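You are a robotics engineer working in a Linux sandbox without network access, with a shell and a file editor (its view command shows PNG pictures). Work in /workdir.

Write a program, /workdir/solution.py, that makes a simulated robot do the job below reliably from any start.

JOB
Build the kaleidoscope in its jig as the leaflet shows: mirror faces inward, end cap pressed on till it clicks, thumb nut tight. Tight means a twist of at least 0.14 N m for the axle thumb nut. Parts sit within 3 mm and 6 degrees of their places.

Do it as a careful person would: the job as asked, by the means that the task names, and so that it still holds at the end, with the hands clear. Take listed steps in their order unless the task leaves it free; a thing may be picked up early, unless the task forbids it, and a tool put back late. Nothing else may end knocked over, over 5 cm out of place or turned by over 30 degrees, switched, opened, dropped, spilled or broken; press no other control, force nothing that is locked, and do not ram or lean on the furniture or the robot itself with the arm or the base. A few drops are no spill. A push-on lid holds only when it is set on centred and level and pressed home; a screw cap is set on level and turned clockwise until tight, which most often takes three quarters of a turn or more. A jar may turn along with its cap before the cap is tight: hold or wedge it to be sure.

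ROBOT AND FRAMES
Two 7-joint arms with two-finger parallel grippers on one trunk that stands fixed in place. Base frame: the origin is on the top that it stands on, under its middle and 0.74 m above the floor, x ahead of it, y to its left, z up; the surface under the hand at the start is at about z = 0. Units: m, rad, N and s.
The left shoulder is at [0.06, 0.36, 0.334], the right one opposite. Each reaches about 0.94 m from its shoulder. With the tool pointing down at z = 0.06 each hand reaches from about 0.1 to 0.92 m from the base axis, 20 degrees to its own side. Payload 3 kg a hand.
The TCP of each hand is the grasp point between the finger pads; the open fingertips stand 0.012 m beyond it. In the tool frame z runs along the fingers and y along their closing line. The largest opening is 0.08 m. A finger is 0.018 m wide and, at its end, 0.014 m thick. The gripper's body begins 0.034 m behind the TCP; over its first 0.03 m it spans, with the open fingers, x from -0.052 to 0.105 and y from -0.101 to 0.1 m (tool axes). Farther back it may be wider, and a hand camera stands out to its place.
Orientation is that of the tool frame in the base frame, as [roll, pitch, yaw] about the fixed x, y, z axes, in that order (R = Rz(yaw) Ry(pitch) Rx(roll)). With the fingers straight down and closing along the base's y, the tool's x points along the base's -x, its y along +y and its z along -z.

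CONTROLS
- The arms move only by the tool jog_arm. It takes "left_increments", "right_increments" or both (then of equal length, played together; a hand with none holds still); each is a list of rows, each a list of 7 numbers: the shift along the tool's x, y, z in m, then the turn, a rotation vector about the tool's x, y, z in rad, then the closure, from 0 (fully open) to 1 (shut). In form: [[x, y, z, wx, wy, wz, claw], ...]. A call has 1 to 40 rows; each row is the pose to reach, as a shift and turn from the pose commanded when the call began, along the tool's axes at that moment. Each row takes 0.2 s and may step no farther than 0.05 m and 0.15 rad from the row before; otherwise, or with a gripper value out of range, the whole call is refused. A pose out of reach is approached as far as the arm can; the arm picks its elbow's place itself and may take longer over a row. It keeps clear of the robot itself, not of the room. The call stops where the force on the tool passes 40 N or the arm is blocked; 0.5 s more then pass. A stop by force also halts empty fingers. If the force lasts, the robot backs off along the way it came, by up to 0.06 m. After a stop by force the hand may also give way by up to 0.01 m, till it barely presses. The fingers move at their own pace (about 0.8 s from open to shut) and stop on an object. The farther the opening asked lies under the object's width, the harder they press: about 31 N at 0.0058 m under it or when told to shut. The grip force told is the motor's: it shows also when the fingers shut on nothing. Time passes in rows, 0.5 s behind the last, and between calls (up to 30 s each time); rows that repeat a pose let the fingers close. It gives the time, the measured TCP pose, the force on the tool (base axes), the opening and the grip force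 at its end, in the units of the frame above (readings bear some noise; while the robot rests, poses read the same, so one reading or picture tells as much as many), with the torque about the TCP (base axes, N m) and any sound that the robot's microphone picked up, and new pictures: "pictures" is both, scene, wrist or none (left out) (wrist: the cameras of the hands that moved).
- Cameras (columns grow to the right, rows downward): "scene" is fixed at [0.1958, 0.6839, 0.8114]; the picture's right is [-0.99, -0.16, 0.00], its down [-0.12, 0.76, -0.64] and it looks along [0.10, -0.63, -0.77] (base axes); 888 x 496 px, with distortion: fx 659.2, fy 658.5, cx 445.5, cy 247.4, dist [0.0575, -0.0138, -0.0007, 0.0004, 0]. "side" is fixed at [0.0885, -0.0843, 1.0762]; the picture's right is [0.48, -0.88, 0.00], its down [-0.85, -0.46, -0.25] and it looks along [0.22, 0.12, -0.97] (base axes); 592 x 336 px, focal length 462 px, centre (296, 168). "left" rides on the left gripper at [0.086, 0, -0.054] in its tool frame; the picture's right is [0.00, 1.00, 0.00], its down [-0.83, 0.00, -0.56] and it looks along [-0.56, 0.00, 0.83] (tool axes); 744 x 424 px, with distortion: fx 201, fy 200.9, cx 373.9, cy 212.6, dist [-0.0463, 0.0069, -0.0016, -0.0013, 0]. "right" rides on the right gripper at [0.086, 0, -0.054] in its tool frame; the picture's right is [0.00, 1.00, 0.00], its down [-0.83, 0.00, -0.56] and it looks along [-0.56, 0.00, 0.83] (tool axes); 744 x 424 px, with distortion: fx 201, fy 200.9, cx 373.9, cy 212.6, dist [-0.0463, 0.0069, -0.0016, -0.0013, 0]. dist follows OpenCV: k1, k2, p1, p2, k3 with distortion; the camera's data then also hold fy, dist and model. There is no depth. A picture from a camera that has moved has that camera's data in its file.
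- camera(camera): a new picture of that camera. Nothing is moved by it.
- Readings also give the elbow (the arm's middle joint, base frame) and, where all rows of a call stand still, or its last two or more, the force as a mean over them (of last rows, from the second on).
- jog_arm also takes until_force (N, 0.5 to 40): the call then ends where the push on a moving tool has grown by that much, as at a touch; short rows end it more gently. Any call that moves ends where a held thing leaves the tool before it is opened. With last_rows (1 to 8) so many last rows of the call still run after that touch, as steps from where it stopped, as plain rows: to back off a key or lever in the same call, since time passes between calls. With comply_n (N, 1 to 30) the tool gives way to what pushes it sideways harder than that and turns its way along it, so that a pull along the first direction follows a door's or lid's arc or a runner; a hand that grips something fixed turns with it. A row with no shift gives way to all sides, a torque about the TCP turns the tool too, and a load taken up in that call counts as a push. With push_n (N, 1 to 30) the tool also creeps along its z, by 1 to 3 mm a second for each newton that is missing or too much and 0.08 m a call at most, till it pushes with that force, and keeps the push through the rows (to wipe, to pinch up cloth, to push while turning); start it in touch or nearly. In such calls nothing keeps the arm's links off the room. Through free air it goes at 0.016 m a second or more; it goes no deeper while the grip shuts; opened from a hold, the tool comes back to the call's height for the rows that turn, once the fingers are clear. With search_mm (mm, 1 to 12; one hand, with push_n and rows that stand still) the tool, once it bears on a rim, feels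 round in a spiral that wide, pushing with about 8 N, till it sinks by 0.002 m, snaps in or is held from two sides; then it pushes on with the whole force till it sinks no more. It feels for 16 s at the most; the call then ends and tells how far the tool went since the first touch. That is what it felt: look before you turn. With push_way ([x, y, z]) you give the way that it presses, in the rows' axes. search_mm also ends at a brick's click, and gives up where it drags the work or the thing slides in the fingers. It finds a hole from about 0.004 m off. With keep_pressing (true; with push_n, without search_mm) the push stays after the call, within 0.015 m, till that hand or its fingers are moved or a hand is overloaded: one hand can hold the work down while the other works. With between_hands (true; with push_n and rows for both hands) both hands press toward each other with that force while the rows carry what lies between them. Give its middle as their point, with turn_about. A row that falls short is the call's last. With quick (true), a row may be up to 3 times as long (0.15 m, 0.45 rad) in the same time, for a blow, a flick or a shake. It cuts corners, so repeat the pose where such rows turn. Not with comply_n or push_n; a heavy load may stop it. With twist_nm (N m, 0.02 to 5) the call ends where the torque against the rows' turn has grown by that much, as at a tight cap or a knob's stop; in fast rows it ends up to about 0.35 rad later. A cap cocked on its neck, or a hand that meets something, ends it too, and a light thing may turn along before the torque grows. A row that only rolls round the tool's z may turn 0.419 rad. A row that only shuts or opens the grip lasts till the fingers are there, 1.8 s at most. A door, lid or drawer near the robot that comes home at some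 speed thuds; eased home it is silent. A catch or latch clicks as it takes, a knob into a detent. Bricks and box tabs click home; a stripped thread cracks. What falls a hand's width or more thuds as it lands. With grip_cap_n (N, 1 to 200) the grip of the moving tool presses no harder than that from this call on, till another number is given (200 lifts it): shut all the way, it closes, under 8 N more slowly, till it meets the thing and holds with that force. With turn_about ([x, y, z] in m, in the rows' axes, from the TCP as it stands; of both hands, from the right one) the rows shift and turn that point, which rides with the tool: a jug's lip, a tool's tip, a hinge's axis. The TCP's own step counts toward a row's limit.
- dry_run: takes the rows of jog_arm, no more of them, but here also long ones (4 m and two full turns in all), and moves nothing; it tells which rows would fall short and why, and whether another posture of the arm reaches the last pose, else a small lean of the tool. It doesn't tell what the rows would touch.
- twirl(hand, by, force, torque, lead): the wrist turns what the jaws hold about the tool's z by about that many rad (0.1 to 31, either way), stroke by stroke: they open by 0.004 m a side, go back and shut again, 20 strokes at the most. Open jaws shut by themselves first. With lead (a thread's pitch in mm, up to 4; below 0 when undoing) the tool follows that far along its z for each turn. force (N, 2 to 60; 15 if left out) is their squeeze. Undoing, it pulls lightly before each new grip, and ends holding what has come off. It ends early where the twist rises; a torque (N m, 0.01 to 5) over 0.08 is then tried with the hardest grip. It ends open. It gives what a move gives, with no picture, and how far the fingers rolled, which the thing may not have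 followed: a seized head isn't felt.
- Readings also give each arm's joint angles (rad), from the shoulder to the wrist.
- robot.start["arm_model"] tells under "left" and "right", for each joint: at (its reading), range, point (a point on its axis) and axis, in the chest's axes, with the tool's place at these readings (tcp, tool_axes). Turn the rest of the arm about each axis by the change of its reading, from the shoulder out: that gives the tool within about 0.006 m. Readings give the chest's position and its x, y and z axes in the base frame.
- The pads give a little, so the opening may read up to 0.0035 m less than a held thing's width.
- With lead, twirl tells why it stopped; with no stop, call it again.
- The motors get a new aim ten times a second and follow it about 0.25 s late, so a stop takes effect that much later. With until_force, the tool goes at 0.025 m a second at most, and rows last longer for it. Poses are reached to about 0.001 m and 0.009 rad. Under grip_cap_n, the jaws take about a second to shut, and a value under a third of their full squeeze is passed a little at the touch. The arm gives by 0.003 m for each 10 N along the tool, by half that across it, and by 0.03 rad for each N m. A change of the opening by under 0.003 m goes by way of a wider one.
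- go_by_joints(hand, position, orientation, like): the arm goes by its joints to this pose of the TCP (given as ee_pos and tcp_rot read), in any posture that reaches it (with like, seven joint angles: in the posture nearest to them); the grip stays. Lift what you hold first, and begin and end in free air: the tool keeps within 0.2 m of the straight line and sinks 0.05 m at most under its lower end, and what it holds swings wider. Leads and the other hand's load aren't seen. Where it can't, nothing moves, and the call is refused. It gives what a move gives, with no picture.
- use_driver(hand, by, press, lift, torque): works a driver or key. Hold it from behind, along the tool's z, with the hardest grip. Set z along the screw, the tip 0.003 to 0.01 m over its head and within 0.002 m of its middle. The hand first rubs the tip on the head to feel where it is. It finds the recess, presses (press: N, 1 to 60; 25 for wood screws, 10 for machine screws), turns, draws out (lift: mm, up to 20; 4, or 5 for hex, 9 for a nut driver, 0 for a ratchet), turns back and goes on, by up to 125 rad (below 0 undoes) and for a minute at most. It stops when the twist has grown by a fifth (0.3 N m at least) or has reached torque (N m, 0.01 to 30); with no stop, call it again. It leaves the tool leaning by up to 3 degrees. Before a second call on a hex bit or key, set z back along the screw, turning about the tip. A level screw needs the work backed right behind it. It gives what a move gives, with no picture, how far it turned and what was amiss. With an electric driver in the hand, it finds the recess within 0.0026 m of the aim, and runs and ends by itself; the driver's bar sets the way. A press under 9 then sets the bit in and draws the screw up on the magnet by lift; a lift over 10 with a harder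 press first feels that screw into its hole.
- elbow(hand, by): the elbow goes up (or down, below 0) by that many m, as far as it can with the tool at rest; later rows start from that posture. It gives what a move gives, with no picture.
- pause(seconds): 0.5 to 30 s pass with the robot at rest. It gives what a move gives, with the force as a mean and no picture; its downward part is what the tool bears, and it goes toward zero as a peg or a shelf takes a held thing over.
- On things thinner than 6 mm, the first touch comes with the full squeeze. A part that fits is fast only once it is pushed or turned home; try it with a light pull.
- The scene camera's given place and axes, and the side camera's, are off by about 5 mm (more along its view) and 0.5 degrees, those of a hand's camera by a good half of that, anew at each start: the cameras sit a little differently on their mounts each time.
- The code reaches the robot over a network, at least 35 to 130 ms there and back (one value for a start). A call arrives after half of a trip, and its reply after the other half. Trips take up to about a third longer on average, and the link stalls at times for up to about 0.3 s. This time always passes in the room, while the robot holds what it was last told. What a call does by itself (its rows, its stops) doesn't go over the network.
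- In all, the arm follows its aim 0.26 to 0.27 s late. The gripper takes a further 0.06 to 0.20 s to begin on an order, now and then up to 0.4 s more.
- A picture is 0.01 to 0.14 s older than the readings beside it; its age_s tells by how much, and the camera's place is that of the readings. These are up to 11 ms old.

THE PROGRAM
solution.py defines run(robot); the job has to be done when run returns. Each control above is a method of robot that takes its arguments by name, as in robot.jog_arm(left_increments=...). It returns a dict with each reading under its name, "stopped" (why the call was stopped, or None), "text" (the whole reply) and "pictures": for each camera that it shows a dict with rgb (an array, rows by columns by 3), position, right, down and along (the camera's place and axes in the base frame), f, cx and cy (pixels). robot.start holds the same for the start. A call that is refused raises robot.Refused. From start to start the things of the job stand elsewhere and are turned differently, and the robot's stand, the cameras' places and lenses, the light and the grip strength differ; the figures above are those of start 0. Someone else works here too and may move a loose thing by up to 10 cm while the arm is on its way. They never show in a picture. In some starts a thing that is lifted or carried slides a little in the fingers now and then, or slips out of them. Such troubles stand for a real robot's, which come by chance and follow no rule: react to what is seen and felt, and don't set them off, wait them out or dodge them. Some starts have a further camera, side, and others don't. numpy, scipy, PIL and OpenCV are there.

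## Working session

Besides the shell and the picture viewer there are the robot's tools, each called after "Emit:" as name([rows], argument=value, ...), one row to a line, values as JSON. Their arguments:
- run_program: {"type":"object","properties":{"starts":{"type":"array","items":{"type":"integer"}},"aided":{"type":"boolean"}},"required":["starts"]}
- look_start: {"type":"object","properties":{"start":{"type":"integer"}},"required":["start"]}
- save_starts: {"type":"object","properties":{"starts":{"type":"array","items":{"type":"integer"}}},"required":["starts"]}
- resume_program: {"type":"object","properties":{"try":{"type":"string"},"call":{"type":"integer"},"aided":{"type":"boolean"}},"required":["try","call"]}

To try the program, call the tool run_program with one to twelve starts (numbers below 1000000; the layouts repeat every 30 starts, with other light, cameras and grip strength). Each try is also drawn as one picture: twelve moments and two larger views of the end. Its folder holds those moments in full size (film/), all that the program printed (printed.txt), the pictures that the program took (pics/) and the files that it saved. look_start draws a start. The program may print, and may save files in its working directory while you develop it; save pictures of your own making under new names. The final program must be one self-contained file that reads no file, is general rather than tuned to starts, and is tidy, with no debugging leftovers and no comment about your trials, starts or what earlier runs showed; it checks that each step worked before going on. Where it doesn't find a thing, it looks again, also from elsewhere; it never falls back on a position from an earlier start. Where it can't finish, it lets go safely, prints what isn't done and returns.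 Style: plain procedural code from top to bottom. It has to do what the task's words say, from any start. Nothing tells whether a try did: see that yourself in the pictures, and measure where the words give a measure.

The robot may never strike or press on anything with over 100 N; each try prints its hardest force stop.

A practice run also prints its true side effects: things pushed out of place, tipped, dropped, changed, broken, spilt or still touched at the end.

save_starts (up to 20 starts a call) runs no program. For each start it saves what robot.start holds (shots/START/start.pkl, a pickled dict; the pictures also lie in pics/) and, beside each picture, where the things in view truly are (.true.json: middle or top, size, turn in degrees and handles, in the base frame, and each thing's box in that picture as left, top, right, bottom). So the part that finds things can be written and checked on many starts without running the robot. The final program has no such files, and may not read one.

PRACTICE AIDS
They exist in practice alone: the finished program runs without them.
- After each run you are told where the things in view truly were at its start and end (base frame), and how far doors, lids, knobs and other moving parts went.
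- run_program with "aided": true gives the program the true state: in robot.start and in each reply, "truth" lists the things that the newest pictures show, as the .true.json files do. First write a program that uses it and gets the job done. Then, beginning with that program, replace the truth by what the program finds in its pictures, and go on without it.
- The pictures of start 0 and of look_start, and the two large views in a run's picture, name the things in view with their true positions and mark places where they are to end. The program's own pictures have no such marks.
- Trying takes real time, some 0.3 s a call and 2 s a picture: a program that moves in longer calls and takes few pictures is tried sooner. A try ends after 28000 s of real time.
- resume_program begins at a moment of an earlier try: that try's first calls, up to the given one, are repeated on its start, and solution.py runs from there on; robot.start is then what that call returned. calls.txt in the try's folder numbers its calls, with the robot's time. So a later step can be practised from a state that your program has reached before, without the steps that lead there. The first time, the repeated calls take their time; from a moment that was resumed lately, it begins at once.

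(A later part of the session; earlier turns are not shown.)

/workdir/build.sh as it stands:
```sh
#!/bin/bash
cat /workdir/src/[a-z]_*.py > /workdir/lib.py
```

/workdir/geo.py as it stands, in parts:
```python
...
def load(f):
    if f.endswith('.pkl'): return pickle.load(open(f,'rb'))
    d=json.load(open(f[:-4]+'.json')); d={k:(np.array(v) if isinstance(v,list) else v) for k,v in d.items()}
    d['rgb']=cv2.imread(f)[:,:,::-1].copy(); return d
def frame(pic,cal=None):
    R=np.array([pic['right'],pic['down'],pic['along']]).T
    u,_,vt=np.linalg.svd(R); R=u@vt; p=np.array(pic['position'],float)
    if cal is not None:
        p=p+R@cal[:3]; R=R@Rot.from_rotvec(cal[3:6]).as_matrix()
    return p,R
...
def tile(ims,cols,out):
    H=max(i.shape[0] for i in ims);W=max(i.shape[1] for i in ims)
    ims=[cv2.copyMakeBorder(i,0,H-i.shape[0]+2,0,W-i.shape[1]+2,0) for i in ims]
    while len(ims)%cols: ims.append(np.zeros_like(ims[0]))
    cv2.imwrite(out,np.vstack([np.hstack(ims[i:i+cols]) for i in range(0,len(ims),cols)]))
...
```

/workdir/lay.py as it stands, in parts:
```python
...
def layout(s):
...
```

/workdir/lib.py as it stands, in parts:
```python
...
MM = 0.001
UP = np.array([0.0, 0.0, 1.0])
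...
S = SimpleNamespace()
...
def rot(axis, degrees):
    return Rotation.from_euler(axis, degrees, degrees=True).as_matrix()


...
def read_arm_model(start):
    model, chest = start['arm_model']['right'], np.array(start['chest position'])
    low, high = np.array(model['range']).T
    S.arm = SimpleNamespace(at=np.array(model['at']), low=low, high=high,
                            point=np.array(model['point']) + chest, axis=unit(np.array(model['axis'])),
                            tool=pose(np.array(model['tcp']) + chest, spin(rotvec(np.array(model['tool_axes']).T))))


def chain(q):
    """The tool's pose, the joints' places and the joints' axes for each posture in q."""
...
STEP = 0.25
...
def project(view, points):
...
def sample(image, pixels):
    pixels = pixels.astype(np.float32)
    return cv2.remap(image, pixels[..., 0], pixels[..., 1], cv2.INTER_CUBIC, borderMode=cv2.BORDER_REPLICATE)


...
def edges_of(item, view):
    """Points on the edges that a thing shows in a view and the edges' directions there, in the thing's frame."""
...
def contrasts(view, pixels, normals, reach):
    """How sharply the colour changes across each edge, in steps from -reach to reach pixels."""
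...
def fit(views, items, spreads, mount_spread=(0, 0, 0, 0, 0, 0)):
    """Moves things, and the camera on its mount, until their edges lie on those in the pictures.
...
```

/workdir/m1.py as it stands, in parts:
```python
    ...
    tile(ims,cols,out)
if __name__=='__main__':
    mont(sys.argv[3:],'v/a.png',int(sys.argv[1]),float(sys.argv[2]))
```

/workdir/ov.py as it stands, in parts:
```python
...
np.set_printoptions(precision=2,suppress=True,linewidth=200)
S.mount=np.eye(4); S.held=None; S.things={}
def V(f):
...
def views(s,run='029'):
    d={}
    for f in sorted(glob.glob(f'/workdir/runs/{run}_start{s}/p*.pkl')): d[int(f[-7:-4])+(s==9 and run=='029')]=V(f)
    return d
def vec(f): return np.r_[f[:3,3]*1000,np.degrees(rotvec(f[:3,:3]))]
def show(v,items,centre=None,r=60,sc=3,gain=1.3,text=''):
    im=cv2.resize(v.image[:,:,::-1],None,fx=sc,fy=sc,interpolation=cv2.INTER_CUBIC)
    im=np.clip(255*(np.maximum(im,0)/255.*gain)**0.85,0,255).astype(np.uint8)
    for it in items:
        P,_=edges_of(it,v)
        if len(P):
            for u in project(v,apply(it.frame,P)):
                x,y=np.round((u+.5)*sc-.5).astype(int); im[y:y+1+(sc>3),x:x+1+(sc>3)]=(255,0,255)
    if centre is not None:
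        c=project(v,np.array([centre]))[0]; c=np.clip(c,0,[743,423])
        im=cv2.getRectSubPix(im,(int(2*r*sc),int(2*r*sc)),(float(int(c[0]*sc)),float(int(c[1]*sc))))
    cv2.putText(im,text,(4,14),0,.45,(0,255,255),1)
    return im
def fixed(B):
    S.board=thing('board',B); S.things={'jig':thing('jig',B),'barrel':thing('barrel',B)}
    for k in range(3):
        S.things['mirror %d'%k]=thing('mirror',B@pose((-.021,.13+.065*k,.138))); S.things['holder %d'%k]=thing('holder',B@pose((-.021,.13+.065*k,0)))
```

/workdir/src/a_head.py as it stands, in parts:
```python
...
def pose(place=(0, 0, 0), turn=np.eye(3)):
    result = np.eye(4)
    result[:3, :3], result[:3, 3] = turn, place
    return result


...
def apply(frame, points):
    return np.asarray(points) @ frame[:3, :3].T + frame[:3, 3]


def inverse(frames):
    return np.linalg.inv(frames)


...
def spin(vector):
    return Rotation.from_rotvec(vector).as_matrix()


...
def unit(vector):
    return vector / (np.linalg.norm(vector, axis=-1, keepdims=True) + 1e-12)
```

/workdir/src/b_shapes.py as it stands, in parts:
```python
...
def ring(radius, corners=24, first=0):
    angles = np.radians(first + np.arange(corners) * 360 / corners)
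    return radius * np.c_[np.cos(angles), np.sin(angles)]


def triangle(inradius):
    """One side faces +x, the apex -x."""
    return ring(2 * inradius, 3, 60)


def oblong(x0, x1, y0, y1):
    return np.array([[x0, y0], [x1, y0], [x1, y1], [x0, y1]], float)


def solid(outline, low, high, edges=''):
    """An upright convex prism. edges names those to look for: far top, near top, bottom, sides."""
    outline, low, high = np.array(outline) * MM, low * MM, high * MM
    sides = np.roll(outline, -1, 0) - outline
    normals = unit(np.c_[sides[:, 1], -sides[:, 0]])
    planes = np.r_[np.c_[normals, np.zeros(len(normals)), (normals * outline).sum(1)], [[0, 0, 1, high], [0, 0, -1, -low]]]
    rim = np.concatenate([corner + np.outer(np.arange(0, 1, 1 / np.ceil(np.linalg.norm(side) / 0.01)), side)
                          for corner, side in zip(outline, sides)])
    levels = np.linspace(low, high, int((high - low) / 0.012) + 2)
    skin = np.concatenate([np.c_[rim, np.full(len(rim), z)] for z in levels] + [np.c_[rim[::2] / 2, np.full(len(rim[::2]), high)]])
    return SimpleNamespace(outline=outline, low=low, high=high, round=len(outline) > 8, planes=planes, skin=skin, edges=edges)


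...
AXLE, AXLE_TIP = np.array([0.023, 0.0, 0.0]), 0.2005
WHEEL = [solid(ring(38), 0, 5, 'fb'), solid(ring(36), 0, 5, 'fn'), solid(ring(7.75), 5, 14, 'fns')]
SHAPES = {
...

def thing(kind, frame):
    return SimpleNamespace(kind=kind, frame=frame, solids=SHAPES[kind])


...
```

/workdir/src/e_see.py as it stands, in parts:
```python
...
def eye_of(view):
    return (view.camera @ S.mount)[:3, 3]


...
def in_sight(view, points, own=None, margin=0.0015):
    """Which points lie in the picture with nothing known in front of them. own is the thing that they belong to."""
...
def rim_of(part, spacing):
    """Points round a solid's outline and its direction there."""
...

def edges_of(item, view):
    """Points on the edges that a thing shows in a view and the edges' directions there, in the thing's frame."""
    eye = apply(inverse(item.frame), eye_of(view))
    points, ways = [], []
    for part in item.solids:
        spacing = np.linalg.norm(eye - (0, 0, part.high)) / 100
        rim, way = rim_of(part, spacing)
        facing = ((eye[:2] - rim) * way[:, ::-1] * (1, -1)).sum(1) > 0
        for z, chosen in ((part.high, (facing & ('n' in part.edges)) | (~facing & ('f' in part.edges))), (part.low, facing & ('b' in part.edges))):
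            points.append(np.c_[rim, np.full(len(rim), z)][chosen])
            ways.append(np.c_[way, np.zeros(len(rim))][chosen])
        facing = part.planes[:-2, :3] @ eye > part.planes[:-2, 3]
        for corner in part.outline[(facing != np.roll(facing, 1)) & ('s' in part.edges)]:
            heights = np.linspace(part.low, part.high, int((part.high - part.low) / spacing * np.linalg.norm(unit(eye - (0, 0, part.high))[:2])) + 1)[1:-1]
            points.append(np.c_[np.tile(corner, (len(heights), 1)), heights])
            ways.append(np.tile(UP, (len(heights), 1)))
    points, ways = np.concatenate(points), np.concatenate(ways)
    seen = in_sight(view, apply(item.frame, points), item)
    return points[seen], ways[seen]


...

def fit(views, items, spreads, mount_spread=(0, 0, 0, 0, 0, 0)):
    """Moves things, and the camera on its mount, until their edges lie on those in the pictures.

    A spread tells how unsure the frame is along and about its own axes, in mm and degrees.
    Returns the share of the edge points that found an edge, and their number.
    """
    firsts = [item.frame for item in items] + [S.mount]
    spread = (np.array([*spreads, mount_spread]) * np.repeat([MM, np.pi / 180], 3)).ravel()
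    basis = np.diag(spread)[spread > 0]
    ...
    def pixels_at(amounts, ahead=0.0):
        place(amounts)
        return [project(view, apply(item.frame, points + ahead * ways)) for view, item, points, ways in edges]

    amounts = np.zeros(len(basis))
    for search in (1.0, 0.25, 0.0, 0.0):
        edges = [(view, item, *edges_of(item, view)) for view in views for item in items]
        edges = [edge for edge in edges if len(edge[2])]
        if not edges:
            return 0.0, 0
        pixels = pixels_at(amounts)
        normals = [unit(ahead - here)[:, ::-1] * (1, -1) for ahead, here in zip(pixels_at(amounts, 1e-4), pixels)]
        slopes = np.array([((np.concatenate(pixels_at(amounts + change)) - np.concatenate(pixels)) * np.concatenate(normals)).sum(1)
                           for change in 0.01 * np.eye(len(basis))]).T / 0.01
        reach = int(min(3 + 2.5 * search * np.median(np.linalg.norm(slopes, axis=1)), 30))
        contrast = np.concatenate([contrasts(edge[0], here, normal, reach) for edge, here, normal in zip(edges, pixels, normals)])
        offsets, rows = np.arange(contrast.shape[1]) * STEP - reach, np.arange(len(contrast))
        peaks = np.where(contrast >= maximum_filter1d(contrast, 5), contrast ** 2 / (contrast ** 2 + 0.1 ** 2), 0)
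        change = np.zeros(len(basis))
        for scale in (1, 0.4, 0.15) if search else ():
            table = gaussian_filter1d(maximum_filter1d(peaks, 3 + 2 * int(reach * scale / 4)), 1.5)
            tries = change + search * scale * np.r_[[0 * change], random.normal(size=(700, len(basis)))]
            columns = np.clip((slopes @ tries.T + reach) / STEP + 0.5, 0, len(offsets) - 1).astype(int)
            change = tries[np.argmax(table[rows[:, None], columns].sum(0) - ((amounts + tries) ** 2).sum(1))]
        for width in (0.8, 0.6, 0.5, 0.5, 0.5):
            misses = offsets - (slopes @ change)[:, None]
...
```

View /workdir/v/a.png

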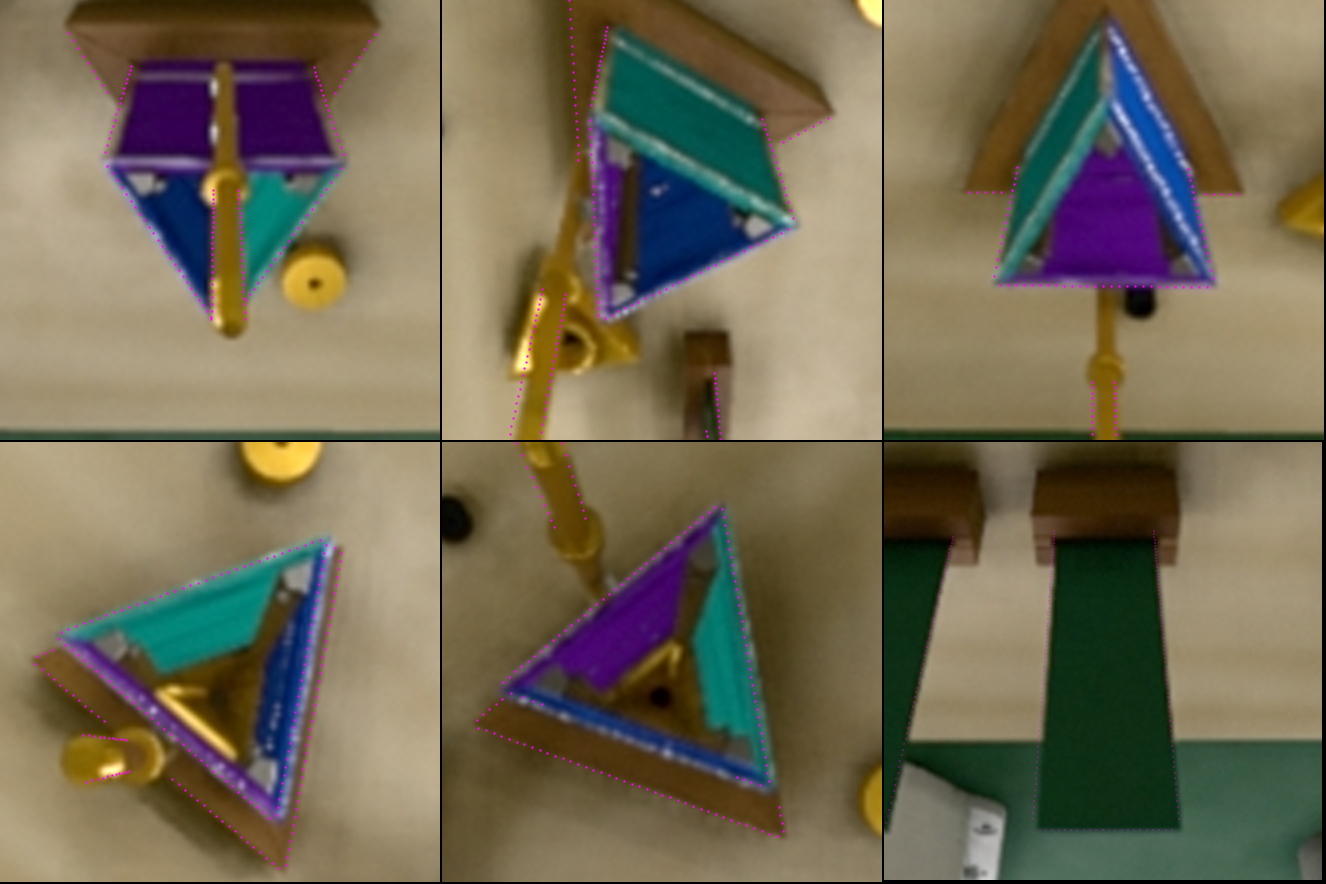

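```bash
cd /workdir && cat > dims.py <<'E'
from ov import *
def quality(v,it):
    P,W=edges_of(it,v)
    if not len(P): return np.zeros((0,3)),np.zeros((0,2)),np.zeros(0),np.zeros(0)
    px=project(v,apply(it.frame,P)); n=unit(project(v,apply(it.frame,P+1e-4*W))-px)[:,::-1]*(1,-1)
    c=contrasts(v,px,n,3); off=np.arange(c.shape[1])*STEP-3
    pk=np.where(c>=maximum_filter1d(c,5),c**2/(c**2+.01),0)*np.exp(-.5*(off/1.)**2)
    return P,n,off[pk.argmax(1)],pk.max(1)
def fit_dims(make,d0,groups,spread,rounds=3):
    """groups: list of (setup, views, item)"""
    d=np.array(d0,float)
    for r in range(rounds):
        H=np.eye(len(d))*1.; g=(np.array(d0)-d)*1.; ms=[]
        for setup,vs,it in groups:
            setup(); it.solids=make(*d); fit(vs,[it],[spread]); J=[];R=[];Wt=[]
            sp=np.array(spread); 
            for v in vs:
                it.solids=make(*d); P,n,off,w=quality(v,it)
                if not len(P): continue
                px=project(v,apply(it.frame,P)); cols=[]
                for k in range(len(d)):
                    it.solids=make(*(d+.2*np.eye(len(d))[k])); Q,_=edges_of(it,v); q=project(v,apply(it.frame,Q))
                    j=np.linalg.norm(P[:,None]-Q[None],axis=2).argmin(1); cols.append(np.clip(((q[j]-px)*n).sum(1)/.2,-3,3))
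                for k in np.flatnonzero(sp):
                    e=np.zeros(6); e[k]=sp[k]*(MM if k<3 else np.pi/180)*.01
                    cols.append(((project(v,apply(it.frame@pose(e[:3],spin(e[3:])),P))-px)*n).sum(1)/.01)
                J.append(np.array(cols).T);R.append(off);Wt.append(w)
            it.solids=make(*d)
            if not J: continue
            J,R,Wt=np.concatenate(J),np.concatenate(R),np.concatenate(Wt); ms.append(np.average(np.abs(R),weights=Wt))
            A=(J.T*Wt)@J; b=J.T@(Wt*R); m=len(d); A[m:,m:]+=np.eye(len(A)-m)*.25
            K=A[:m,m:]@np.linalg.inv(A[m:,m:]); H+=A[:m,:m]-K@A[m:,:m]; g+=b[:m]-K@b[m:]
        d=d+np.linalg.solve(H,g); print(d,np.mean(ms).round(3),np.sqrt(np.diag(np.linalg.inv(H))))
    return d
cal=pickle.load(open('cal.pkl','rb'))
def grp(s,idx,name):
    vs=views(s); fixed(cal[s][1]); th=S.things; bd=S.board
    def setup(): S.mount=cal[s][0]; S.things=th; S.board=bd
    return setup,[vs[i] for i in idx if i in vs],th[name]
if __name__=='__main__':
    ST=(0,1,2,3,5,6,11,14,15,26)
    G=[grp(s,(5,6,7,8,9,10),'barrel') for s in ST]
    fit_dims(lambda r,z,ax,ar:[solid(triangle(r),12,z,'fs'),solid(ring(4.5)+(ax,0),100,151),solid(ring(ar)+(ax,0),153,186,'s'),solid(ring(ar)+(ax,0),186,200)],(16.4,122,22.5,2.5),G,(1,1,0,0,0,1),4)
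    for (setup,vs,it) in G:
        setup(); print(vec(inverse(S.board.frame)@it.frame)[[0,1,5]],end=' ')
    G=[grp(s,(2,3,4,5,6,7,8,9,10),'jig') for s in ST]
    fit_dims(lambda r,z:[solid(triangle(r),12,z,'f')],(28.4,42),G,(1,1,0,0,0,1))
    for (setup,vs,it) in G:
        setup(); print(vec(inverse(S.board.frame)@it.frame)[[0,1,5]],end=' ')
    G=[grp(s,(3,4,5,6,7,10,11),'holder 0') for s in ST]
    fit_dims(lambda a,b,z:[solid(oblong(-a,a,-b,b),12,z,'fs')],(10,22,32),G,(1,1,0,0,0,1),4)
    for (setup,vs,it) in G:
        setup(); print(vec(inverse(S.board.frame)@it.frame)[[0,1,5]],end=' ')
E
time python dims.py
```

```text
[ 16.35 122.04  22.48   2.45] 0.407 [0.01 0.05 0.03 0.02]
[ 16.33 122.08  22.48   2.44] 0.403 [0.01 0.05 0.03 0.02]
[ 16.32 122.12  22.48   2.44] 0.401 [0.01 0.05 0.03 0.02]
[ 16.32 122.18  22.48   2.44] 0.401 [0.01 0.05 0.03 0.02]
[ 0.95 -0.35 -0.15] [ 0.83 -0.31 -0.39] [ 0.6  -0.18 -0.02] [ 0.88  0.33 -0.07] [ 0.57 -0.41 -0.06] [ 0.48 -0.45 -0.17] [ 0.65 -0.47  0.11] [ 0.72  0.57 -0.37] [ 0.98 -0.52 -0.17] [ 0.77 -0.06 -0.13] [28.41 42.58] 0.205 [0.05 0.14]
[28.43 42.61] 0.174 [0.04 0.13]
[28.43 42.61] 0.172 [0.04 0.13]
[ 0.08 -0.15 -0.06] [0.21 0.2  0.03] [ 0.13  0.04 -0.13] [ 0.14  0.3  -0.06] [ 0.15 -0.22 -0.06] [ 0.16 -0.16  0.04] [ 0.03 -0.2  -0.13] [-0.05  0.58 -0.05] [ 0.17 -0.32 -0.02] [ 0.    0.16 -0.04] [10.02 22.2  32.83] 0.437 [0.09 0.09 0.25]
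[ 9.99 22.42 33.59] 0.417 [0.08 0.08 0.24]
[ 9.8  22.76 34.35] 0.417 [0.08 0.07 0.23]
[ 9.69 22.9  35.04] 0.367 [0.08 0.06 0.22]
[-19.77 129.41  -0.01] [-19.98 129.66  -0.43] [-19.72 129.71  -0.01] [-19.77 130.26  -0.67] [-19.72 129.67  -0.07] [-20.19 129.27  -0.47] [-19.97 129.43  -0.28] [-19.9  130.33  -0.26] [-19.77 129.2   -0.29] [-19.94 129.72  -0.48] 
real	0m23.279s
user	0m28.009s
sys	0m1.220s
```

```bash
cd /workdir && cat > c3.py <<'E'
from dims import *
import geo
ims=[]
for s in (1,14):
    setup,vs,it=grp(s,(5,6,7,8,9,10),'barrel'); setup()
    it.solids=[solid(triangle(16.3),12,122,'fs'),solid(ring(4.5)+(22.5,0),100,151),solid(ring(2.45)+(22.5,0),153,186,'s')]
    fit(vs,[it],[(1,1,0,0,0,1)])
    for v in vs:
        P,n,off,w=quality(v,it); out=''
        top=np.abs(P[:,2]-.122)<1e-6; ang=np.degrees(np.arctan2(P[:,1],P[:,0]))
        for nm,m in [('top%d'%a,top&(np.abs((ang-a+180)%360-180)<60)) for a in (0,120,240)]+[('side%d'%a,~top&(P[:,2]<.13)&(np.abs((ang-a+180)%360-180)<30)) for a in (60,180,300)]+[('axle',P[:,2]>.13)]:
            if m.sum()>2: out+=' %s %.2f±%.2f'%(nm,np.median(off[m]),off[m].std())
        print(s,v.name[-8:],out)
    for v in (vs[3],vs[4],vs[0]):
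        a=(np.arange(440)-219.5)*.00017; X,Y=np.meshgrid(a,-a); Pw=apply(it.frame,np.c_[X.ravel()-.005,Y.ravel(),np.full(X.size,.122)])
        im=sample(v.image,project(v,Pw).reshape(440,440,2))[:,:,::-1]; im=np.clip(im*1.5,0,255).astype(np.uint8).copy()
        T=triangle(16.3)*MM; cv2.polylines(im,[np.round(np.c_[(T[:,0]+.005)/.00017+219.5,-T[:,1]/.00017+219.5]).astype(np.int32)],True,(0,0,255),1); ims.append(im)
tile(ims,3,'v/a.png')
E
python c3.py
```

```text
1 p005.pkl  top120 0.00±0.42 top240 -0.25±0.80 side60 -0.50±0.75 side300 -0.50±0.63 axle 0.25±0.40
1 p006.pkl  top0 0.50±0.62 top120 -0.25±0.30 side180 -0.25±0.47 side300 0.25±0.52 axle 0.75±0.44
1 p007.pkl  top0 0.50±0.56 side60 0.25±0.43 side300 0.25±0.64 axle 1.25±0.33
1 p008.pkl  top0 -0.50±0.29 top120 -0.75±0.35 top240 0.50±0.42 axle -0.12±0.85
1 p009.pkl  top0 -0.25±0.58 top240 -0.50±0.23 side60 0.25±0.22 side180 0.25±0.19 axle -0.25±0.68
1 p010.pkl  top240 -0.25±0.99 side180 0.25±0.33 side300 0.00±1.06 axle 0.38±0.38
14 p005.pkl  top120 0.25±0.40 top240 -0.38±0.81 side60 -0.25±0.42 side300 0.75±0.30 axle 0.50±0.53
14 p006.pkl  top0 0.25±0.62 top120 -0.25±0.17 side180 -0.25±0.51 side300 0.75±1.29 axle 0.50±0.58
14 p007.pkl  top0 -0.25±0.54 side60 0.25±0.49 side300 0.00±0.72 axle 1.50±0.53
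14 p008.pkl  top120 -0.75±0.29 top240 0.25±0.37 side60 -0.25±0.09 side300 0.50±0.37 axle 0.88±0.74
14 p009.pkl  top0 -0.25±0.54 top240 -0.75±0.41 side60 0.38±0.51 side180 -0.75±0.49 axle -0.75±0.56
14 p010.pkl  top240 0.25±0.72 side180 0.25±0.43 side300 -0.25±1.09 axle 0.00±0.25
```

View /workdir/v/a.png

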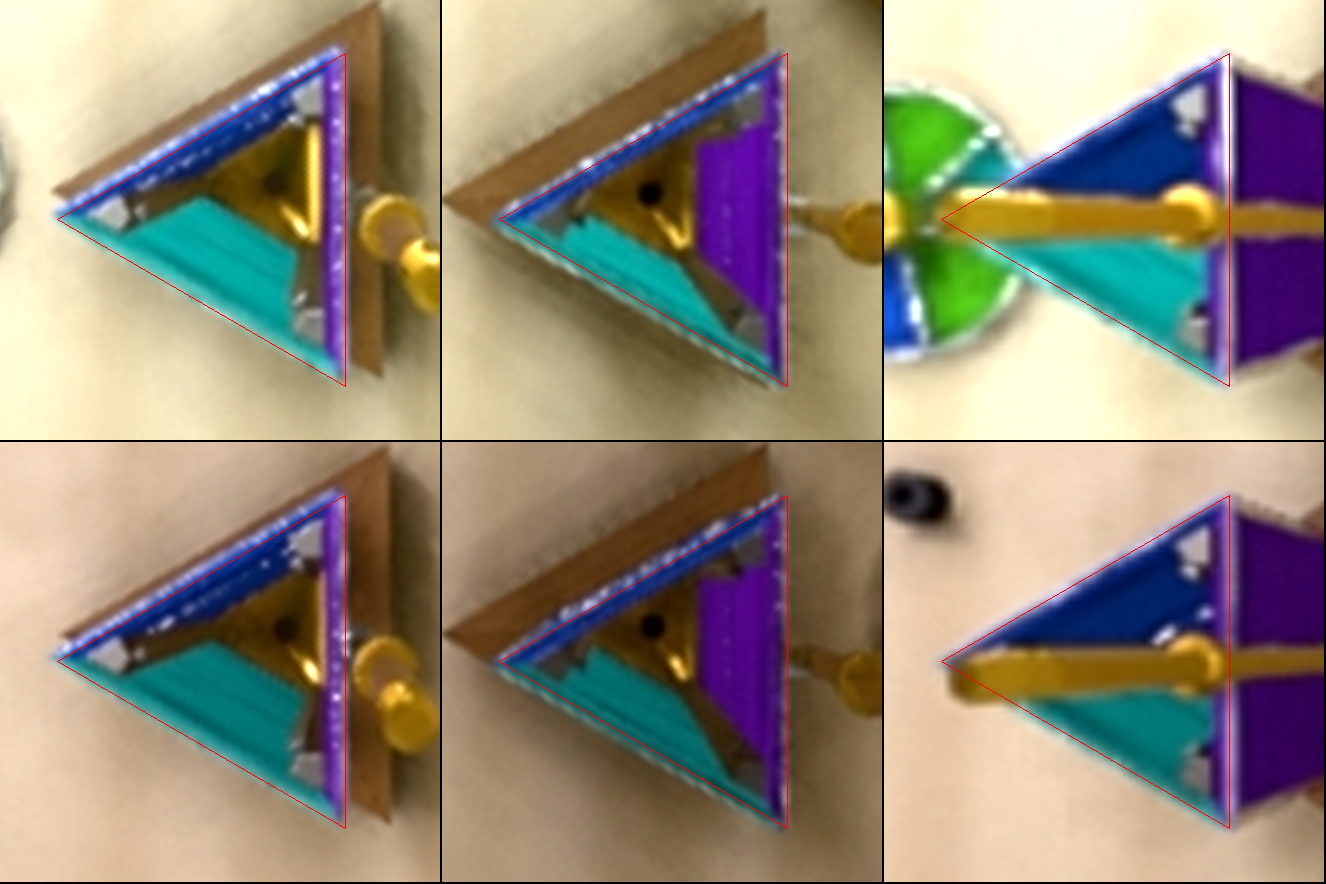

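```bash
cd /workdir && python - <<'E'
p='/workdir/src/b_shapes.py'; s=open(p).read()
s=s.replace("def solid(outline, low, high, edges=''):","def solid(outline, low, high, tint=None):")
s=s.replace('edges names those to look for: far top, near top, bottom, sides.','tint weighs red, green and blue so that it outshines what lies behind it.')
s=s.replace("skin=skin, edges=edges)","skin=skin, tint=tint)")
a=s.index("WHEEL = ["); b=s.index("def thing(")
s=s[:a]+'''WOOD = np.array([1.2, 1.05, 0.75])
DARK, BRASS = (-0.6, -0.6, -0.6), (0.33, 0.33, -1.0)
SHAPES = {
    'board': [solid(oblong(-165, 165, -360, 360), 0, 11.8), solid(oblong(-165, 165, -360, 360), 11.8, 12, (1, 0, 0))],
    'jig': [solid(triangle(28.4), 12, 42.5, DARK)],
    'barrel': [solid(triangle(16.4), 12, 122, (-0.7, 0, 0.7)), solid(ring(4.5) + (23, 0), 100, 151),
               solid(ring(2.5) + (23, 0), 151, 200.5, BRASS)],
    'holder': [solid(oblong(-10, 10, -23, 23), 12, 36)],
    'mirror': [solid(oblong(-1, 1, -16, 16), -122, 0, DARK)],
    'cap': [solid(triangle(16.7), 0, 18, BRASS), solid(ring(13), 18, 24, BRASS)],
    'red wheel': [solid(ring(38), 0, 3), solid(ring(36), 3, 3.5, (0.8, -0.2, -0.6)), solid(ring(7.75), 3.5, 14)],
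    'green wheel': [solid(ring(38), 0, 3), solid(ring(36), 3, 3.5, (-0.8, 0.6, 0.2)), solid(ring(7.75), 3.5, 14)],
    'spacer': [solid(ring(7), 0, 10, DARK)],
    'nut': [solid(ring(12.5), 0, 14, BRASS)],
}


'''+s[b:]
open(p,'w').write(s)
p='/workdir/src/e_see.py'; s=open(p).read()
a=s.index("def edges_of("); b=s.index("def fit(")
s=s[:a]+'''def silhouette(part, eye):
    """Points on a solid's outline as the eye sees it, and the outline's direction there, anticlockwise."""
    sight = eye - (*part.outline.mean(0), part.high)
    spacing = np.linalg.norm(sight) / 100
    rim, way = rim_of(part, spacing)
    facing = ((eye[:2] - rim) * way[:, ::-1] * (1, -1)).sum(1) > 0
    points, ways = [], []
    for z, lid_faces, sign in ((part.high, eye[2] > part.high, 1), (part.low, eye[2] < part.low, -1)):
        points.append(np.c_[rim, np.full(len(rim), z)][facing != lid_faces])
        ways.append(np.c_[way, np.zeros(len(rim))][facing != lid_faces] * (sign if lid_faces else -sign))
    facing = part.planes[:-2, :3] @ eye > part.planes[:-2, 3]
    heights = np.linspace(part.low, part.high, int((part.high - part.low) / spacing * np.linalg.norm(unit(sight)[:2])) + 1)[1:-1]
    for corner in np.flatnonzero(facing != np.roll(facing, 1)):
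        points.append(np.c_[np.tile(part.outline[corner], (len(heights), 1)), heights])
        ways.append(np.tile(-UP if facing[corner] else UP, (len(heights), 1)))
    return np.concatenate(points), np.concatenate(ways)


def edges_of(item, view):
    """The edge points that a thing shows in a view and their directions, both in the thing's frame, and their tints."""
    parts = [part for part in item.solids if part.tint]
    points, ways = zip(*[silhouette(part, apply(inverse(item.frame), eye_of(view))) for part in parts])
    tints = np.repeat([part.tint for part in parts], [len(some) for some in points], axis=0)
    points, ways = np.concatenate(points), np.concatenate(ways)
    seen = in_sight(view, apply(item.frame, points), item)
    return points[seen], ways[seen], tints[seen]


def contrasts(view, pixels, normals, tints, reach):
    """How sharply the tint falls across each edge, in steps from -reach to reach pixels outward."""
    offsets = np.arange(-reach / STEP - 2, reach / STEP + 3) * STEP
    lines = pixels[:, None] + offsets[:, None] * normals[:, None]
    colours = sum(sample(view.image, lines + shift * normals[:, None, ::-1] * (1, -1)) for shift in (-1, 0, 1)) * S.balance / 3
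    light = colours[:, len(offsets) // 2 - 8:len(offsets) // 2 + 9].mean((1, 2))
    return np.maximum(((colours[:, :-4] - colours[:, 4:]) * tints[:, None]).sum(2), 0) / (light[:, None] + 25)


'''+s[b:]
s=s.replace("for view, item, points, ways in edges]","for view, item, points, ways, _ in edges]")
s=s.replace("[:, ::-1] * (1, -1) for ahead, here in","[:, ::-1] * (-1, 1) for ahead, here in")
s=s.replace("contrasts(edge[0], here, normal, reach)","contrasts(edge[0], here, normal, edge[4], reach)")
s=s.replace("0.1 ** 2","0.06 ** 2")
open(p,'w').write(s)
p='/workdir/ov.py'; s=open(p).read()
s=s.replace("P,_=edges_of(it,v)","P=edges_of(it,v)[0]").replace("S.held=None; S.things={}","S.held=None; S.things={}; S.balance=np.ones(3)"); open(p,'w').write(s)
p='/workdir/dims.py'; s=open(p).read()
s=s.replace("P,W=edges_of(it,v)","P,W,T=edges_of(it,v)").replace("*(1,-1)","*(-1,1)").replace("contrasts(v,px,n,3)","contrasts(v,px,n,T,3)").replace("Q,_=edges_of(it,v)","Q=edges_of(it,v)[0]").replace("c**2+.01","c**2+.0036").replace("S.mount=cal[s][0];","S.mount=cal[s][0]; S.balance=cal[s][2];")
s=s[:s.index("if __name__")]
open(p,'w').write(s)
E
./build.sh
cat > c1.py <<'E'
from ov import *
cal={}
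for s in (0,1,2,3,5,6,9,11,14,15,20,26):
    vs=views(s); B,parts=lay.layout(s); S.mount=np.eye(4); fixed(pose(B))
    use=[vs[i] for i in (1,2,3,4,5,6,7,8,9) if i in vs]
    g=np.stack(np.meshgrid(np.arange(-.15,.15,.01),np.arange(-.34,.34,.01),[.012]),-1).reshape(-1,3)+B
    cs=[]
    for v in use[:4]:
        P=g[in_sight(v,g)]; cs.append(np.median(sample(v.image,project(v,P)[None])[0],0))
    cs=np.array(cs); c=cs[0]; S.balance=WOOD/c*c.mean()
    q=fit(use[:4],[S.board],[(4,4,0,0,0,.5)],(3,3,3,.4,.4,.4)); m4=vec(S.mount)
    q2=fit(use,[S.board],[(2,2,0,0,0,.2)],(2,2,2,.2,.2,.2))
    print(s,cs.mean(1).round(),(cs/cs.mean(1,keepdims=True))[[0,2]].ravel(),np.round(q2,2),'mount',vec(S.mount),'d4',m4-vec(S.mount),'board',(vec(S.board.frame)-np.r_[B*1000,0,0,0])[[0,1,5]],'miss',np.abs(S.dbg[3]).mean().round(2))
    cal[s]=(S.mount,S.board.frame,S.balance)
pickle.dump(cal,open('cal.pkl','wb'))
E
python c1.py
cat > c4.py <<'E'
from dims import *
ST=(0,1,2,3,5,6,11,14,15,26)
G=[grp(s,(5,6,7,8,9,10),'barrel') for s in ST]
fit_dims(lambda r,z,ax,ar:[solid(triangle(r),12,z,(-.7,0,.7)),solid(ring(4.5)+(ax,0),100,151),solid(ring(ar)+(ax,0),151,200.5,BRASS)],(16.4,122,23,2.5),G,(1,1,0,0,0,1),4)
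for (setup,vs,it) in G:
    setup(); f=it.frame; print(vec(inverse(S.board.frame)@it.frame)[[0,1,5]],end=' | ')
    for v in vs:
        it.frame=f; fit([v],[it],[(1,1,0,0,0,1)]); print(vec(inverse(S.board.frame)@it.frame)[[0,1,5]].round(1),end='')
    print()
E
python c4.py
```

```text
0 [114. 113. 109.  95.] [1.16 1.04 0.8  1.16 1.04 0.79] [   0.97 3870.  ] mount [-1.61 -1.35 -5.12  0.15  0.09 -0.04] d4 [-0.16  0.19  0.07  0.02  0.03  0.03] board [-0.28  0.87  0.03] miss 0.16
1 [158. 139. 151. 125.] [1.11 1.04 0.84 1.11 1.04 0.85] [   1. 3863.] mount [ 2.37 -0.07 -3.68  0.27  0.17 -0.27] d4 [-0.19  0.52  0.04  0.04  0.03 -0.01] board [ 0.11 -0.54 -0.03] miss 0.11
2 [109. 108. 117.  87.] [1.15 1.04 0.81 1.15 1.04 0.8 ] [   1. 3974.] mount [ 1.17 -0.22  3.62 -0.15 -0.06 -0.1 ] d4 [ 0.1  -0.23  0.07 -0.03  0.01  0.07] board [ 0.2  -0.6   0.07] miss 0.09
3 [130. 119. 125. 117.] [1.16 1.03 0.81 1.16 1.03 0.81] [   1. 3837.] mount [-0.1   1.14  0.2  -0.18  0.05  0.2 ] d4 [0.08 0.23 0.4  0.   0.02 0.04] board [ 0.14 -0.85  0.04] miss 0.16
5 [124. 116. 123. 114.] [1.14 1.04 0.82 1.14 1.04 0.83] [   0.96 3806.  ] mount [-3.    0.89 -2.96 -0.07 -0.25  0.31] d4 [ 0.18  0.32 -0.01  0.03 -0.    0.06] board [0.48 0.02 0.08] miss 0.15
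6 [118. 123. 113. 108.] [1.12 1.03 0.85 1.12 1.03 0.85] [   0.94 3893.  ] mount [ 2.16 -0.9  -2.04  0.04  0.08  0.31] d4 [-0.32 -0.16  0.02 -0.03  0.05  0.03] board [-0.1  -0.15  0.01] miss 0.19
9 [131. 154. 124. 145.] [1.22 1.03 0.75 1.23 1.03 0.74] [   0.96 3434.  ] mount [-1.33  2.07  0.04 -0.04  0.2   0.24] d4 [ 0.35  0.54  0.17  0.1  -0.05 -0.02] board [ 0.43 -0.23 -0.02] miss 0.21
11 [104. 109. 104.  90.] [1.14 1.04 0.82 1.14 1.03 0.83] [   0.95 3844.  ] mount [-1.84  2.34 -1.39  0.38  0.06 -0.09] d4 [ 0.09 -0.06  0.02 -0.01  0.    0.05] board [-0.11  1.11  0.07] miss 0.19
14 [115. 120. 115. 100.] [1.16 1.01 0.83 1.16 1.01 0.83] [   0.98 3814.  ] mount [-1.97  1.9  -1.64 -0.21 -0.08 -0.05] d4 [ 0.44  0.31  0.13  0.04 -0.03  0.03] board [-0.71 -1.79 -0.06] miss 0.18
15 [129. 125. 119. 108.] [1.14 1.02 0.83 1.14 1.02 0.84] [   1. 3899.] mount [-0.01  2.45  2.91 -0.21  0.16 -0.08] d4 [-0.96  0.37  0.12  0.03  0.09 -0.09] board [-0.78  1.38  0.01] miss 0.12
20 [121. 117. 128. 113.] [1.16 1.03 0.82 1.15 1.02 0.82] [   0.98 3822.  ] mount [ 0.37  2.27 -1.28  0.27 -0.02  0.19] d4 [-0.3  -0.04  0.05 -0.02  0.02 -0.07] board [-0.94  0.56  0.01] miss 0.11
26 [129. 131. 130. 136.] [1.18 1.02 0.8  1.17 1.02 0.81] [   0.97 3864.  ] mount [ 0.17  0.99 -0.7  -0.23 -0.39 -0.02] d4 [0.02 0.36 0.08 0.02 0.01 0.03] board [-1.04  0.21 -0.04] miss 0.14
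[ 16.2  122.87  22.95   2.37] 0.513 [0.02 0.05 0.03 0.01]
[ 16.06 123.13  22.94   2.32] 0.472 [0.01 0.05 0.03 0.01]
[ 15.96 123.26  22.94   2.31] 0.467 [0.01 0.05 0.03 0.01]
[ 15.91 123.34  22.93   2.31] 0.451 [0.01 0.05 0.03 0.01]
[ 0.39 -0.42 -0.43] | [-1.1 -0.8  0. ][ 0.5  0.3 -0.1][ 0.2  0.5 -0.3][ 1.  -0.4 -0. ][ 0.1 -0.8  0.2][ 0.3 -0.6 -0.4]
[ 0.33 -0.22 -0.54] | [-0.7 -0.7  0.1][-0.3  0.7 -3.3][ 0.5  0.9 -0.6][0.2 0.9 0.3][-0.1 -0.5  0.1][ 0.2 -0.5 -0.6]
[ 0.02 -0.14 -0.1 ] | [-0.5 -0.4 -0.4][0.3 0.7 0.8][0.1 0.2 0.1][ 0.9 -0.5  0.1][-0.  -0.3  0.2][-0.2 -0.6 -0.2]
[ 0.16  0.48 -0.34] | [-0.3  0.4 -0.3][0.5 1.3 0.7][ 0.1  0.7 -0.1][-0.2  1.1  0.2][0.2 0.2 0. ][-0.9 -1.5 -0.7]
[ 0.07 -0.23 -0.24] | [-0.6 -0.1 -0.5][ 0.2  0.2 -0.2][ 0.  -0.2  0.1][-0.1 -0.1  0.2][ 0.  -0.5  0.1][ 0.3  0.1 -0.3]
[-0.05 -0.3  -0.43] | [-0.9 -1.  -0.3][0.3 0.5 0.5][ 0.3 -0.3  0.5][0.4 0.4 0.4][-0.4 -0.3 -0.2][-0.4 -1.  -0.4]
[ 0.12 -0.39 -0.05] | [-0.7 -0.3 -0.5][-0.1  0.3  0.2][-0.1  0.1 -0.2][-0.   0.2  0.1][ 0.  -0.6  0.2][ 0.4 -0.1  0. ]
[ 0.13  0.45 -0.28] | [-0.2  0.5 -0.4][0.4 1.6 1. ][ 0.3  1.8 -0.1][-0.5  1.7  0.4][0.1 0.1 0.2][-0.1  0.  -0.3]
[ 0.38 -0.57 -0.33] | [-0.6 -0.8 -0.1][0.6 0.2 0.1][ 0.8  0.4 -0.7][0.1 0.3 0.3][-0.1 -0.7  0.1][ 0.3 -0.7 -0.4]
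[ 0.19 -0.09 -0.24] | [-0.6 -0.3 -0.2][0.3 0.9 0.5][0.4 0.6 0.2][0.8 0.  0.1][-0.1 -0.3  0.2][-0.2 -0.8 -0.4]
```

```bash
cd /workdir && cat > c5.py <<'E'
from dims import *
from scipy.optimize import least_squares
read_arm_model(pickle.load(open('shots/0/start.pkl','rb')))
for s in (0,14,15,3):
    vs=[]
    for f in sorted(glob.glob(f'runs/029_start{s}/p*.pkl')):
        v=V(f); v.q=S.q; _,v.p,v.a=[x[0] for x in chain(v.q[None])]; v.cam0=v.camera; v.f0=v.focus; v.c0=v.centre; v.d0=v.dist; vs.append(v)
    S.mount,Bf,S.balance=cal[s]; fixed(Bf); B,parts=lay.layout(s); m0=S.mount
    obs=[]
    for v in vs:
        o=[]
        for it in (S.board,S.things['jig']):
            it.frame=Bf; fit([v],[it],[(1,1,1,.1,.1,.1)])
            P,n,off,w=quality(v,it); k=w>.5
            if k.any(): o.append((P[k],n[k],project(v,apply(it.frame,P[k]))+off[k,None]*n[k]))
            it.frame=Bf
        obs.append([np.concatenate(x) for x in zip(*o)])
    def res(x):
        S.mount=m0@pose(x[:3]*MM,spin(np.radians(x[3:6]))); F=pose(B+x[6:9]*MM,spin(np.radians(x[9:12]))); r=[]
        for v,(P,n,u) in zip(vs,obs):
            v.focus=v.f0+x[12]; v.centre=v.c0+x[13:15]; v.dist=v.d0+np.r_[x[15]*.001,0,0,0,0]
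            dq=x[16:23]*.001; w=dq@v.a; t=(dq[:,None]*np.cross(v.a,v.cam0[:3,3]-v.p)).sum(0)
            v.camera=pose(v.cam0[:3,3]+t,spin(w)@v.cam0[:3,:3])
            r.append(((project(v,apply(F,P))-u)*n).sum(1))
        return np.concatenate(r)
    for nm,idx in (('mount+xy',[*range(8),11]),('mount+6',range(12)),('mount+xy+intr',[*range(8),11,12,13,14,15]),('mount+joints',[*range(6),*range(16,22)]),('mount+joints+intr',[*range(6),*range(12,22)])):
        idx=list(idx)
        def f(y):
            x=np.zeros(23); x[idx]=y; return np.r_[res(x),y*.3]
        r=least_squares(f,np.zeros(len(idx)),loss='soft_l1',f_scale=.3)
        print(s,nm,np.sqrt(np.mean(np.minimum(r.fun[:-len(idx)]**2,1))).round(3),r.x)
E
python c5.py
```

```text
0 mount+xy 0.33 [-0.7   0.04 -0.02  0.03  0.02  0.03  0.06  0.82  0.02]
0 mount+6 0.33 [-0.69  0.01  0.03  0.02  0.03  0.03  0.09  0.78 -0.04  0.01  0.07  0.01]
0 mount+xy+intr 0.308 [-1.04  0.06 -0.14  0.03 -0.01  0.03  0.05  0.85  0.01  0.08 -0.52 -0.02  0.15]
0 mount+joints 0.357 [-0.54  0.09 -0.25  0.02  0.02  0.03 -0.3  -0.56 -0.34  1.66  0.06 -0.84]
0 mount+joints+intr 0.346 [-0.77 -0.06 -0.11  0.07 -0.01  0.03 -0.04 -0.36 -0.3   0.01 -0.44 -0.71 -0.23  1.72  0.01 -0.79]
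14 mount+xy 0.361 [-0.61 -0.45 -0.06 -0.05  0.03 -0.01 -0.56 -1.39 -0.06]
14 mount+6 0.33 [-0.7  -0.3  -0.09 -0.02  0.05  0.   -0.55 -1.19  0.08 -0.07  0.01 -0.05]
14 mount+xy+intr 0.324 [-1.14 -0.26 -0.41 -0.07 -0.03 -0.01 -0.57 -1.37 -0.05  0.12 -0.82  0.19  0.64]
14 mount+joints 0.313 [-0.62 -0.53  0.44 -0.02  0.07 -0.05  0.58 -0.09 -0.13 -1.4   0.58 -0.64]
14 mount+joints+intr 0.304 [-1.   -0.59  0.19  0.    0.02 -0.02  0.25 -0.54 -0.16  0.01  0.82 -0.15 -0.12 -1.36  0.25 -0.63]
15 mount+xy 0.344 [-0.81 -0.25  0.18 -0.    0.06 -0.   -0.45  1.01  0.03]
15 mount+6 0.32 [-0.8  -0.01 -0.06  0.02  0.07 -0.03 -0.31  0.91  0.16  0.05  0.12  0.04]
15 mount+xy+intr 0.322 [-1.25 -0.36  0.51  0.09  0.01  0.03 -0.53  1.09  0.   -0.2  -0.62 -0.49 -0.1 ]
15 mount+joints 0.314 [-0.39 -0.08  0.13  0.    0.04 -0.02 -1.35  0.16 -0.41 -0.03 -1.56  0.34]
15 mount+joints+intr 0.298 [-0.76 -0.37  0.35  0.09  0.02 -0.   -0.15 -0.37 -0.53  0.01 -1.78 -0.46  0.01  0.69 -1.61 -0.22]
3 mount+xy 0.37 [-0.24 -0.43 -0.13 -0.05 -0.    0.03  0.27 -0.56  0.01]
3 mount+6 0.357 [-0.31 -0.17 -0.45 -0.03  0.    0.02  0.35 -0.44  0.32 -0.03  0.03  0.03]
3 mount+xy+intr 0.339 [-0.6  -0.65 -0.91 -0.03 -0.03  0.03  0.17 -0.67  0.01  0.73 -0.52 -0.24 -0.24]
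3 mount+joints 0.363 [-0.28 -0.45 -0.13 -0.03  0.01  0.04  1.37 -0.63 -0.51  0.89  0.73 -1.07]
3 mount+joints+intr 0.333 [-0.6  -0.86 -0.19  0.05 -0.03  0.03  0.33 -0.52 -0.61 -0.56  0.84 -0.92 -0.04  1.07  0.77 -1.37]
```

```bash
cd /workdir && python - <<'E'
p='/workdir/src/b_shapes.py'; s=open(p).read()
a=s.index("def triangle("); b=s.index("def oblong(")
s=s[:a]+'''def triangle(inradius, blunt=0.1):
    """One side faces +x, the apex -x. The corners are cut back by blunt."""
    half = (np.sqrt(3) * inradius - blunt * 2 / np.sqrt(3))
    return np.concatenate([np.array([[inradius, -half], [inradius, half]]) @ rot('z', turn)[:2, :2].T for turn in (0, 120, 240)])


'''+s[b:]
open(p,'w').write(s)
E
./build.sh
cat > c4.py <<'E'
from dims import *
ST=(0,1,2,3,5,6,11,14,15,26)
G=[grp(s,(5,6,7,8,9,10),'barrel') for s in ST]
G=[(a,[v],thing('barrel',it.frame)) for a,vs,it in G for v in vs]
def mk(a,it):
    def setup(): a(); S.things['barrel']=it
    return setup
G=[(mk(a,it),vs,it) for a,vs,it in G]
fit_dims(lambda r,c,z,ar:[solid(triangle(r,c),12,z,(-.7,0,.7)),solid(ring(4.5)+(23,0),100,151),solid(ring(ar)+(23,0),151,200.5,BRASS)],(16.2,1.,122,2.4),G,(.7,.7,0,0,0,.3),4)
R=[]
for (setup,vs,it) in G:
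    setup(); R.append(vec(inverse(S.board.frame)@it.frame)[[0,1,5]])
R=np.array(R).reshape(len(ST),-1,3); print(R.mean(0)); print(R.std(0))
setup,vs,it=G[6]
ims=[]
for setup,vs,it in G[6:12]:
    setup(); v=vs[0]; v.image=np.repeat((v.image*S.balance@np.array([-.7,0,.7]))[...,None]*1.2+100,3,2).astype(np.float32); ims.append(show(v,[it],it.frame[:3,3]+(0,0,.12),r=55,sc=4,gain=1))
tile(ims,3,'v/a.png')
E
python c4.py
```

```text
[ 16.47   2.24 122.28   2.31] 0.299 [0.03 0.09 0.12 0.01]
[ 16.47   2.63 122.79   2.28] 0.25 [0.03 0.08 0.11 0.01]
[ 16.43   2.75 123.22   2.27] 0.243 [0.03 0.08 0.11 0.01]
[ 16.4    2.77 123.47   2.27] 0.238 [0.03 0.08 0.11 0.01]
[[ 0.73 -0.26 -0.42]
 [-0.17 -0.37  0.21]
 [-0.16  0.42  0.01]
 [ 0.28  0.66  0.1 ]
 [-0.36 -0.05 -0.32]
 [ 0.87  0.81  0.6 ]]
[[0.23 0.35 0.26]
 [0.18 0.41 0.39]
 [0.25 0.56 0.29]
 [0.19 0.48 0.12]
 [0.07 0.3  0.07]
 [0.25 0.36 0.13]]
```

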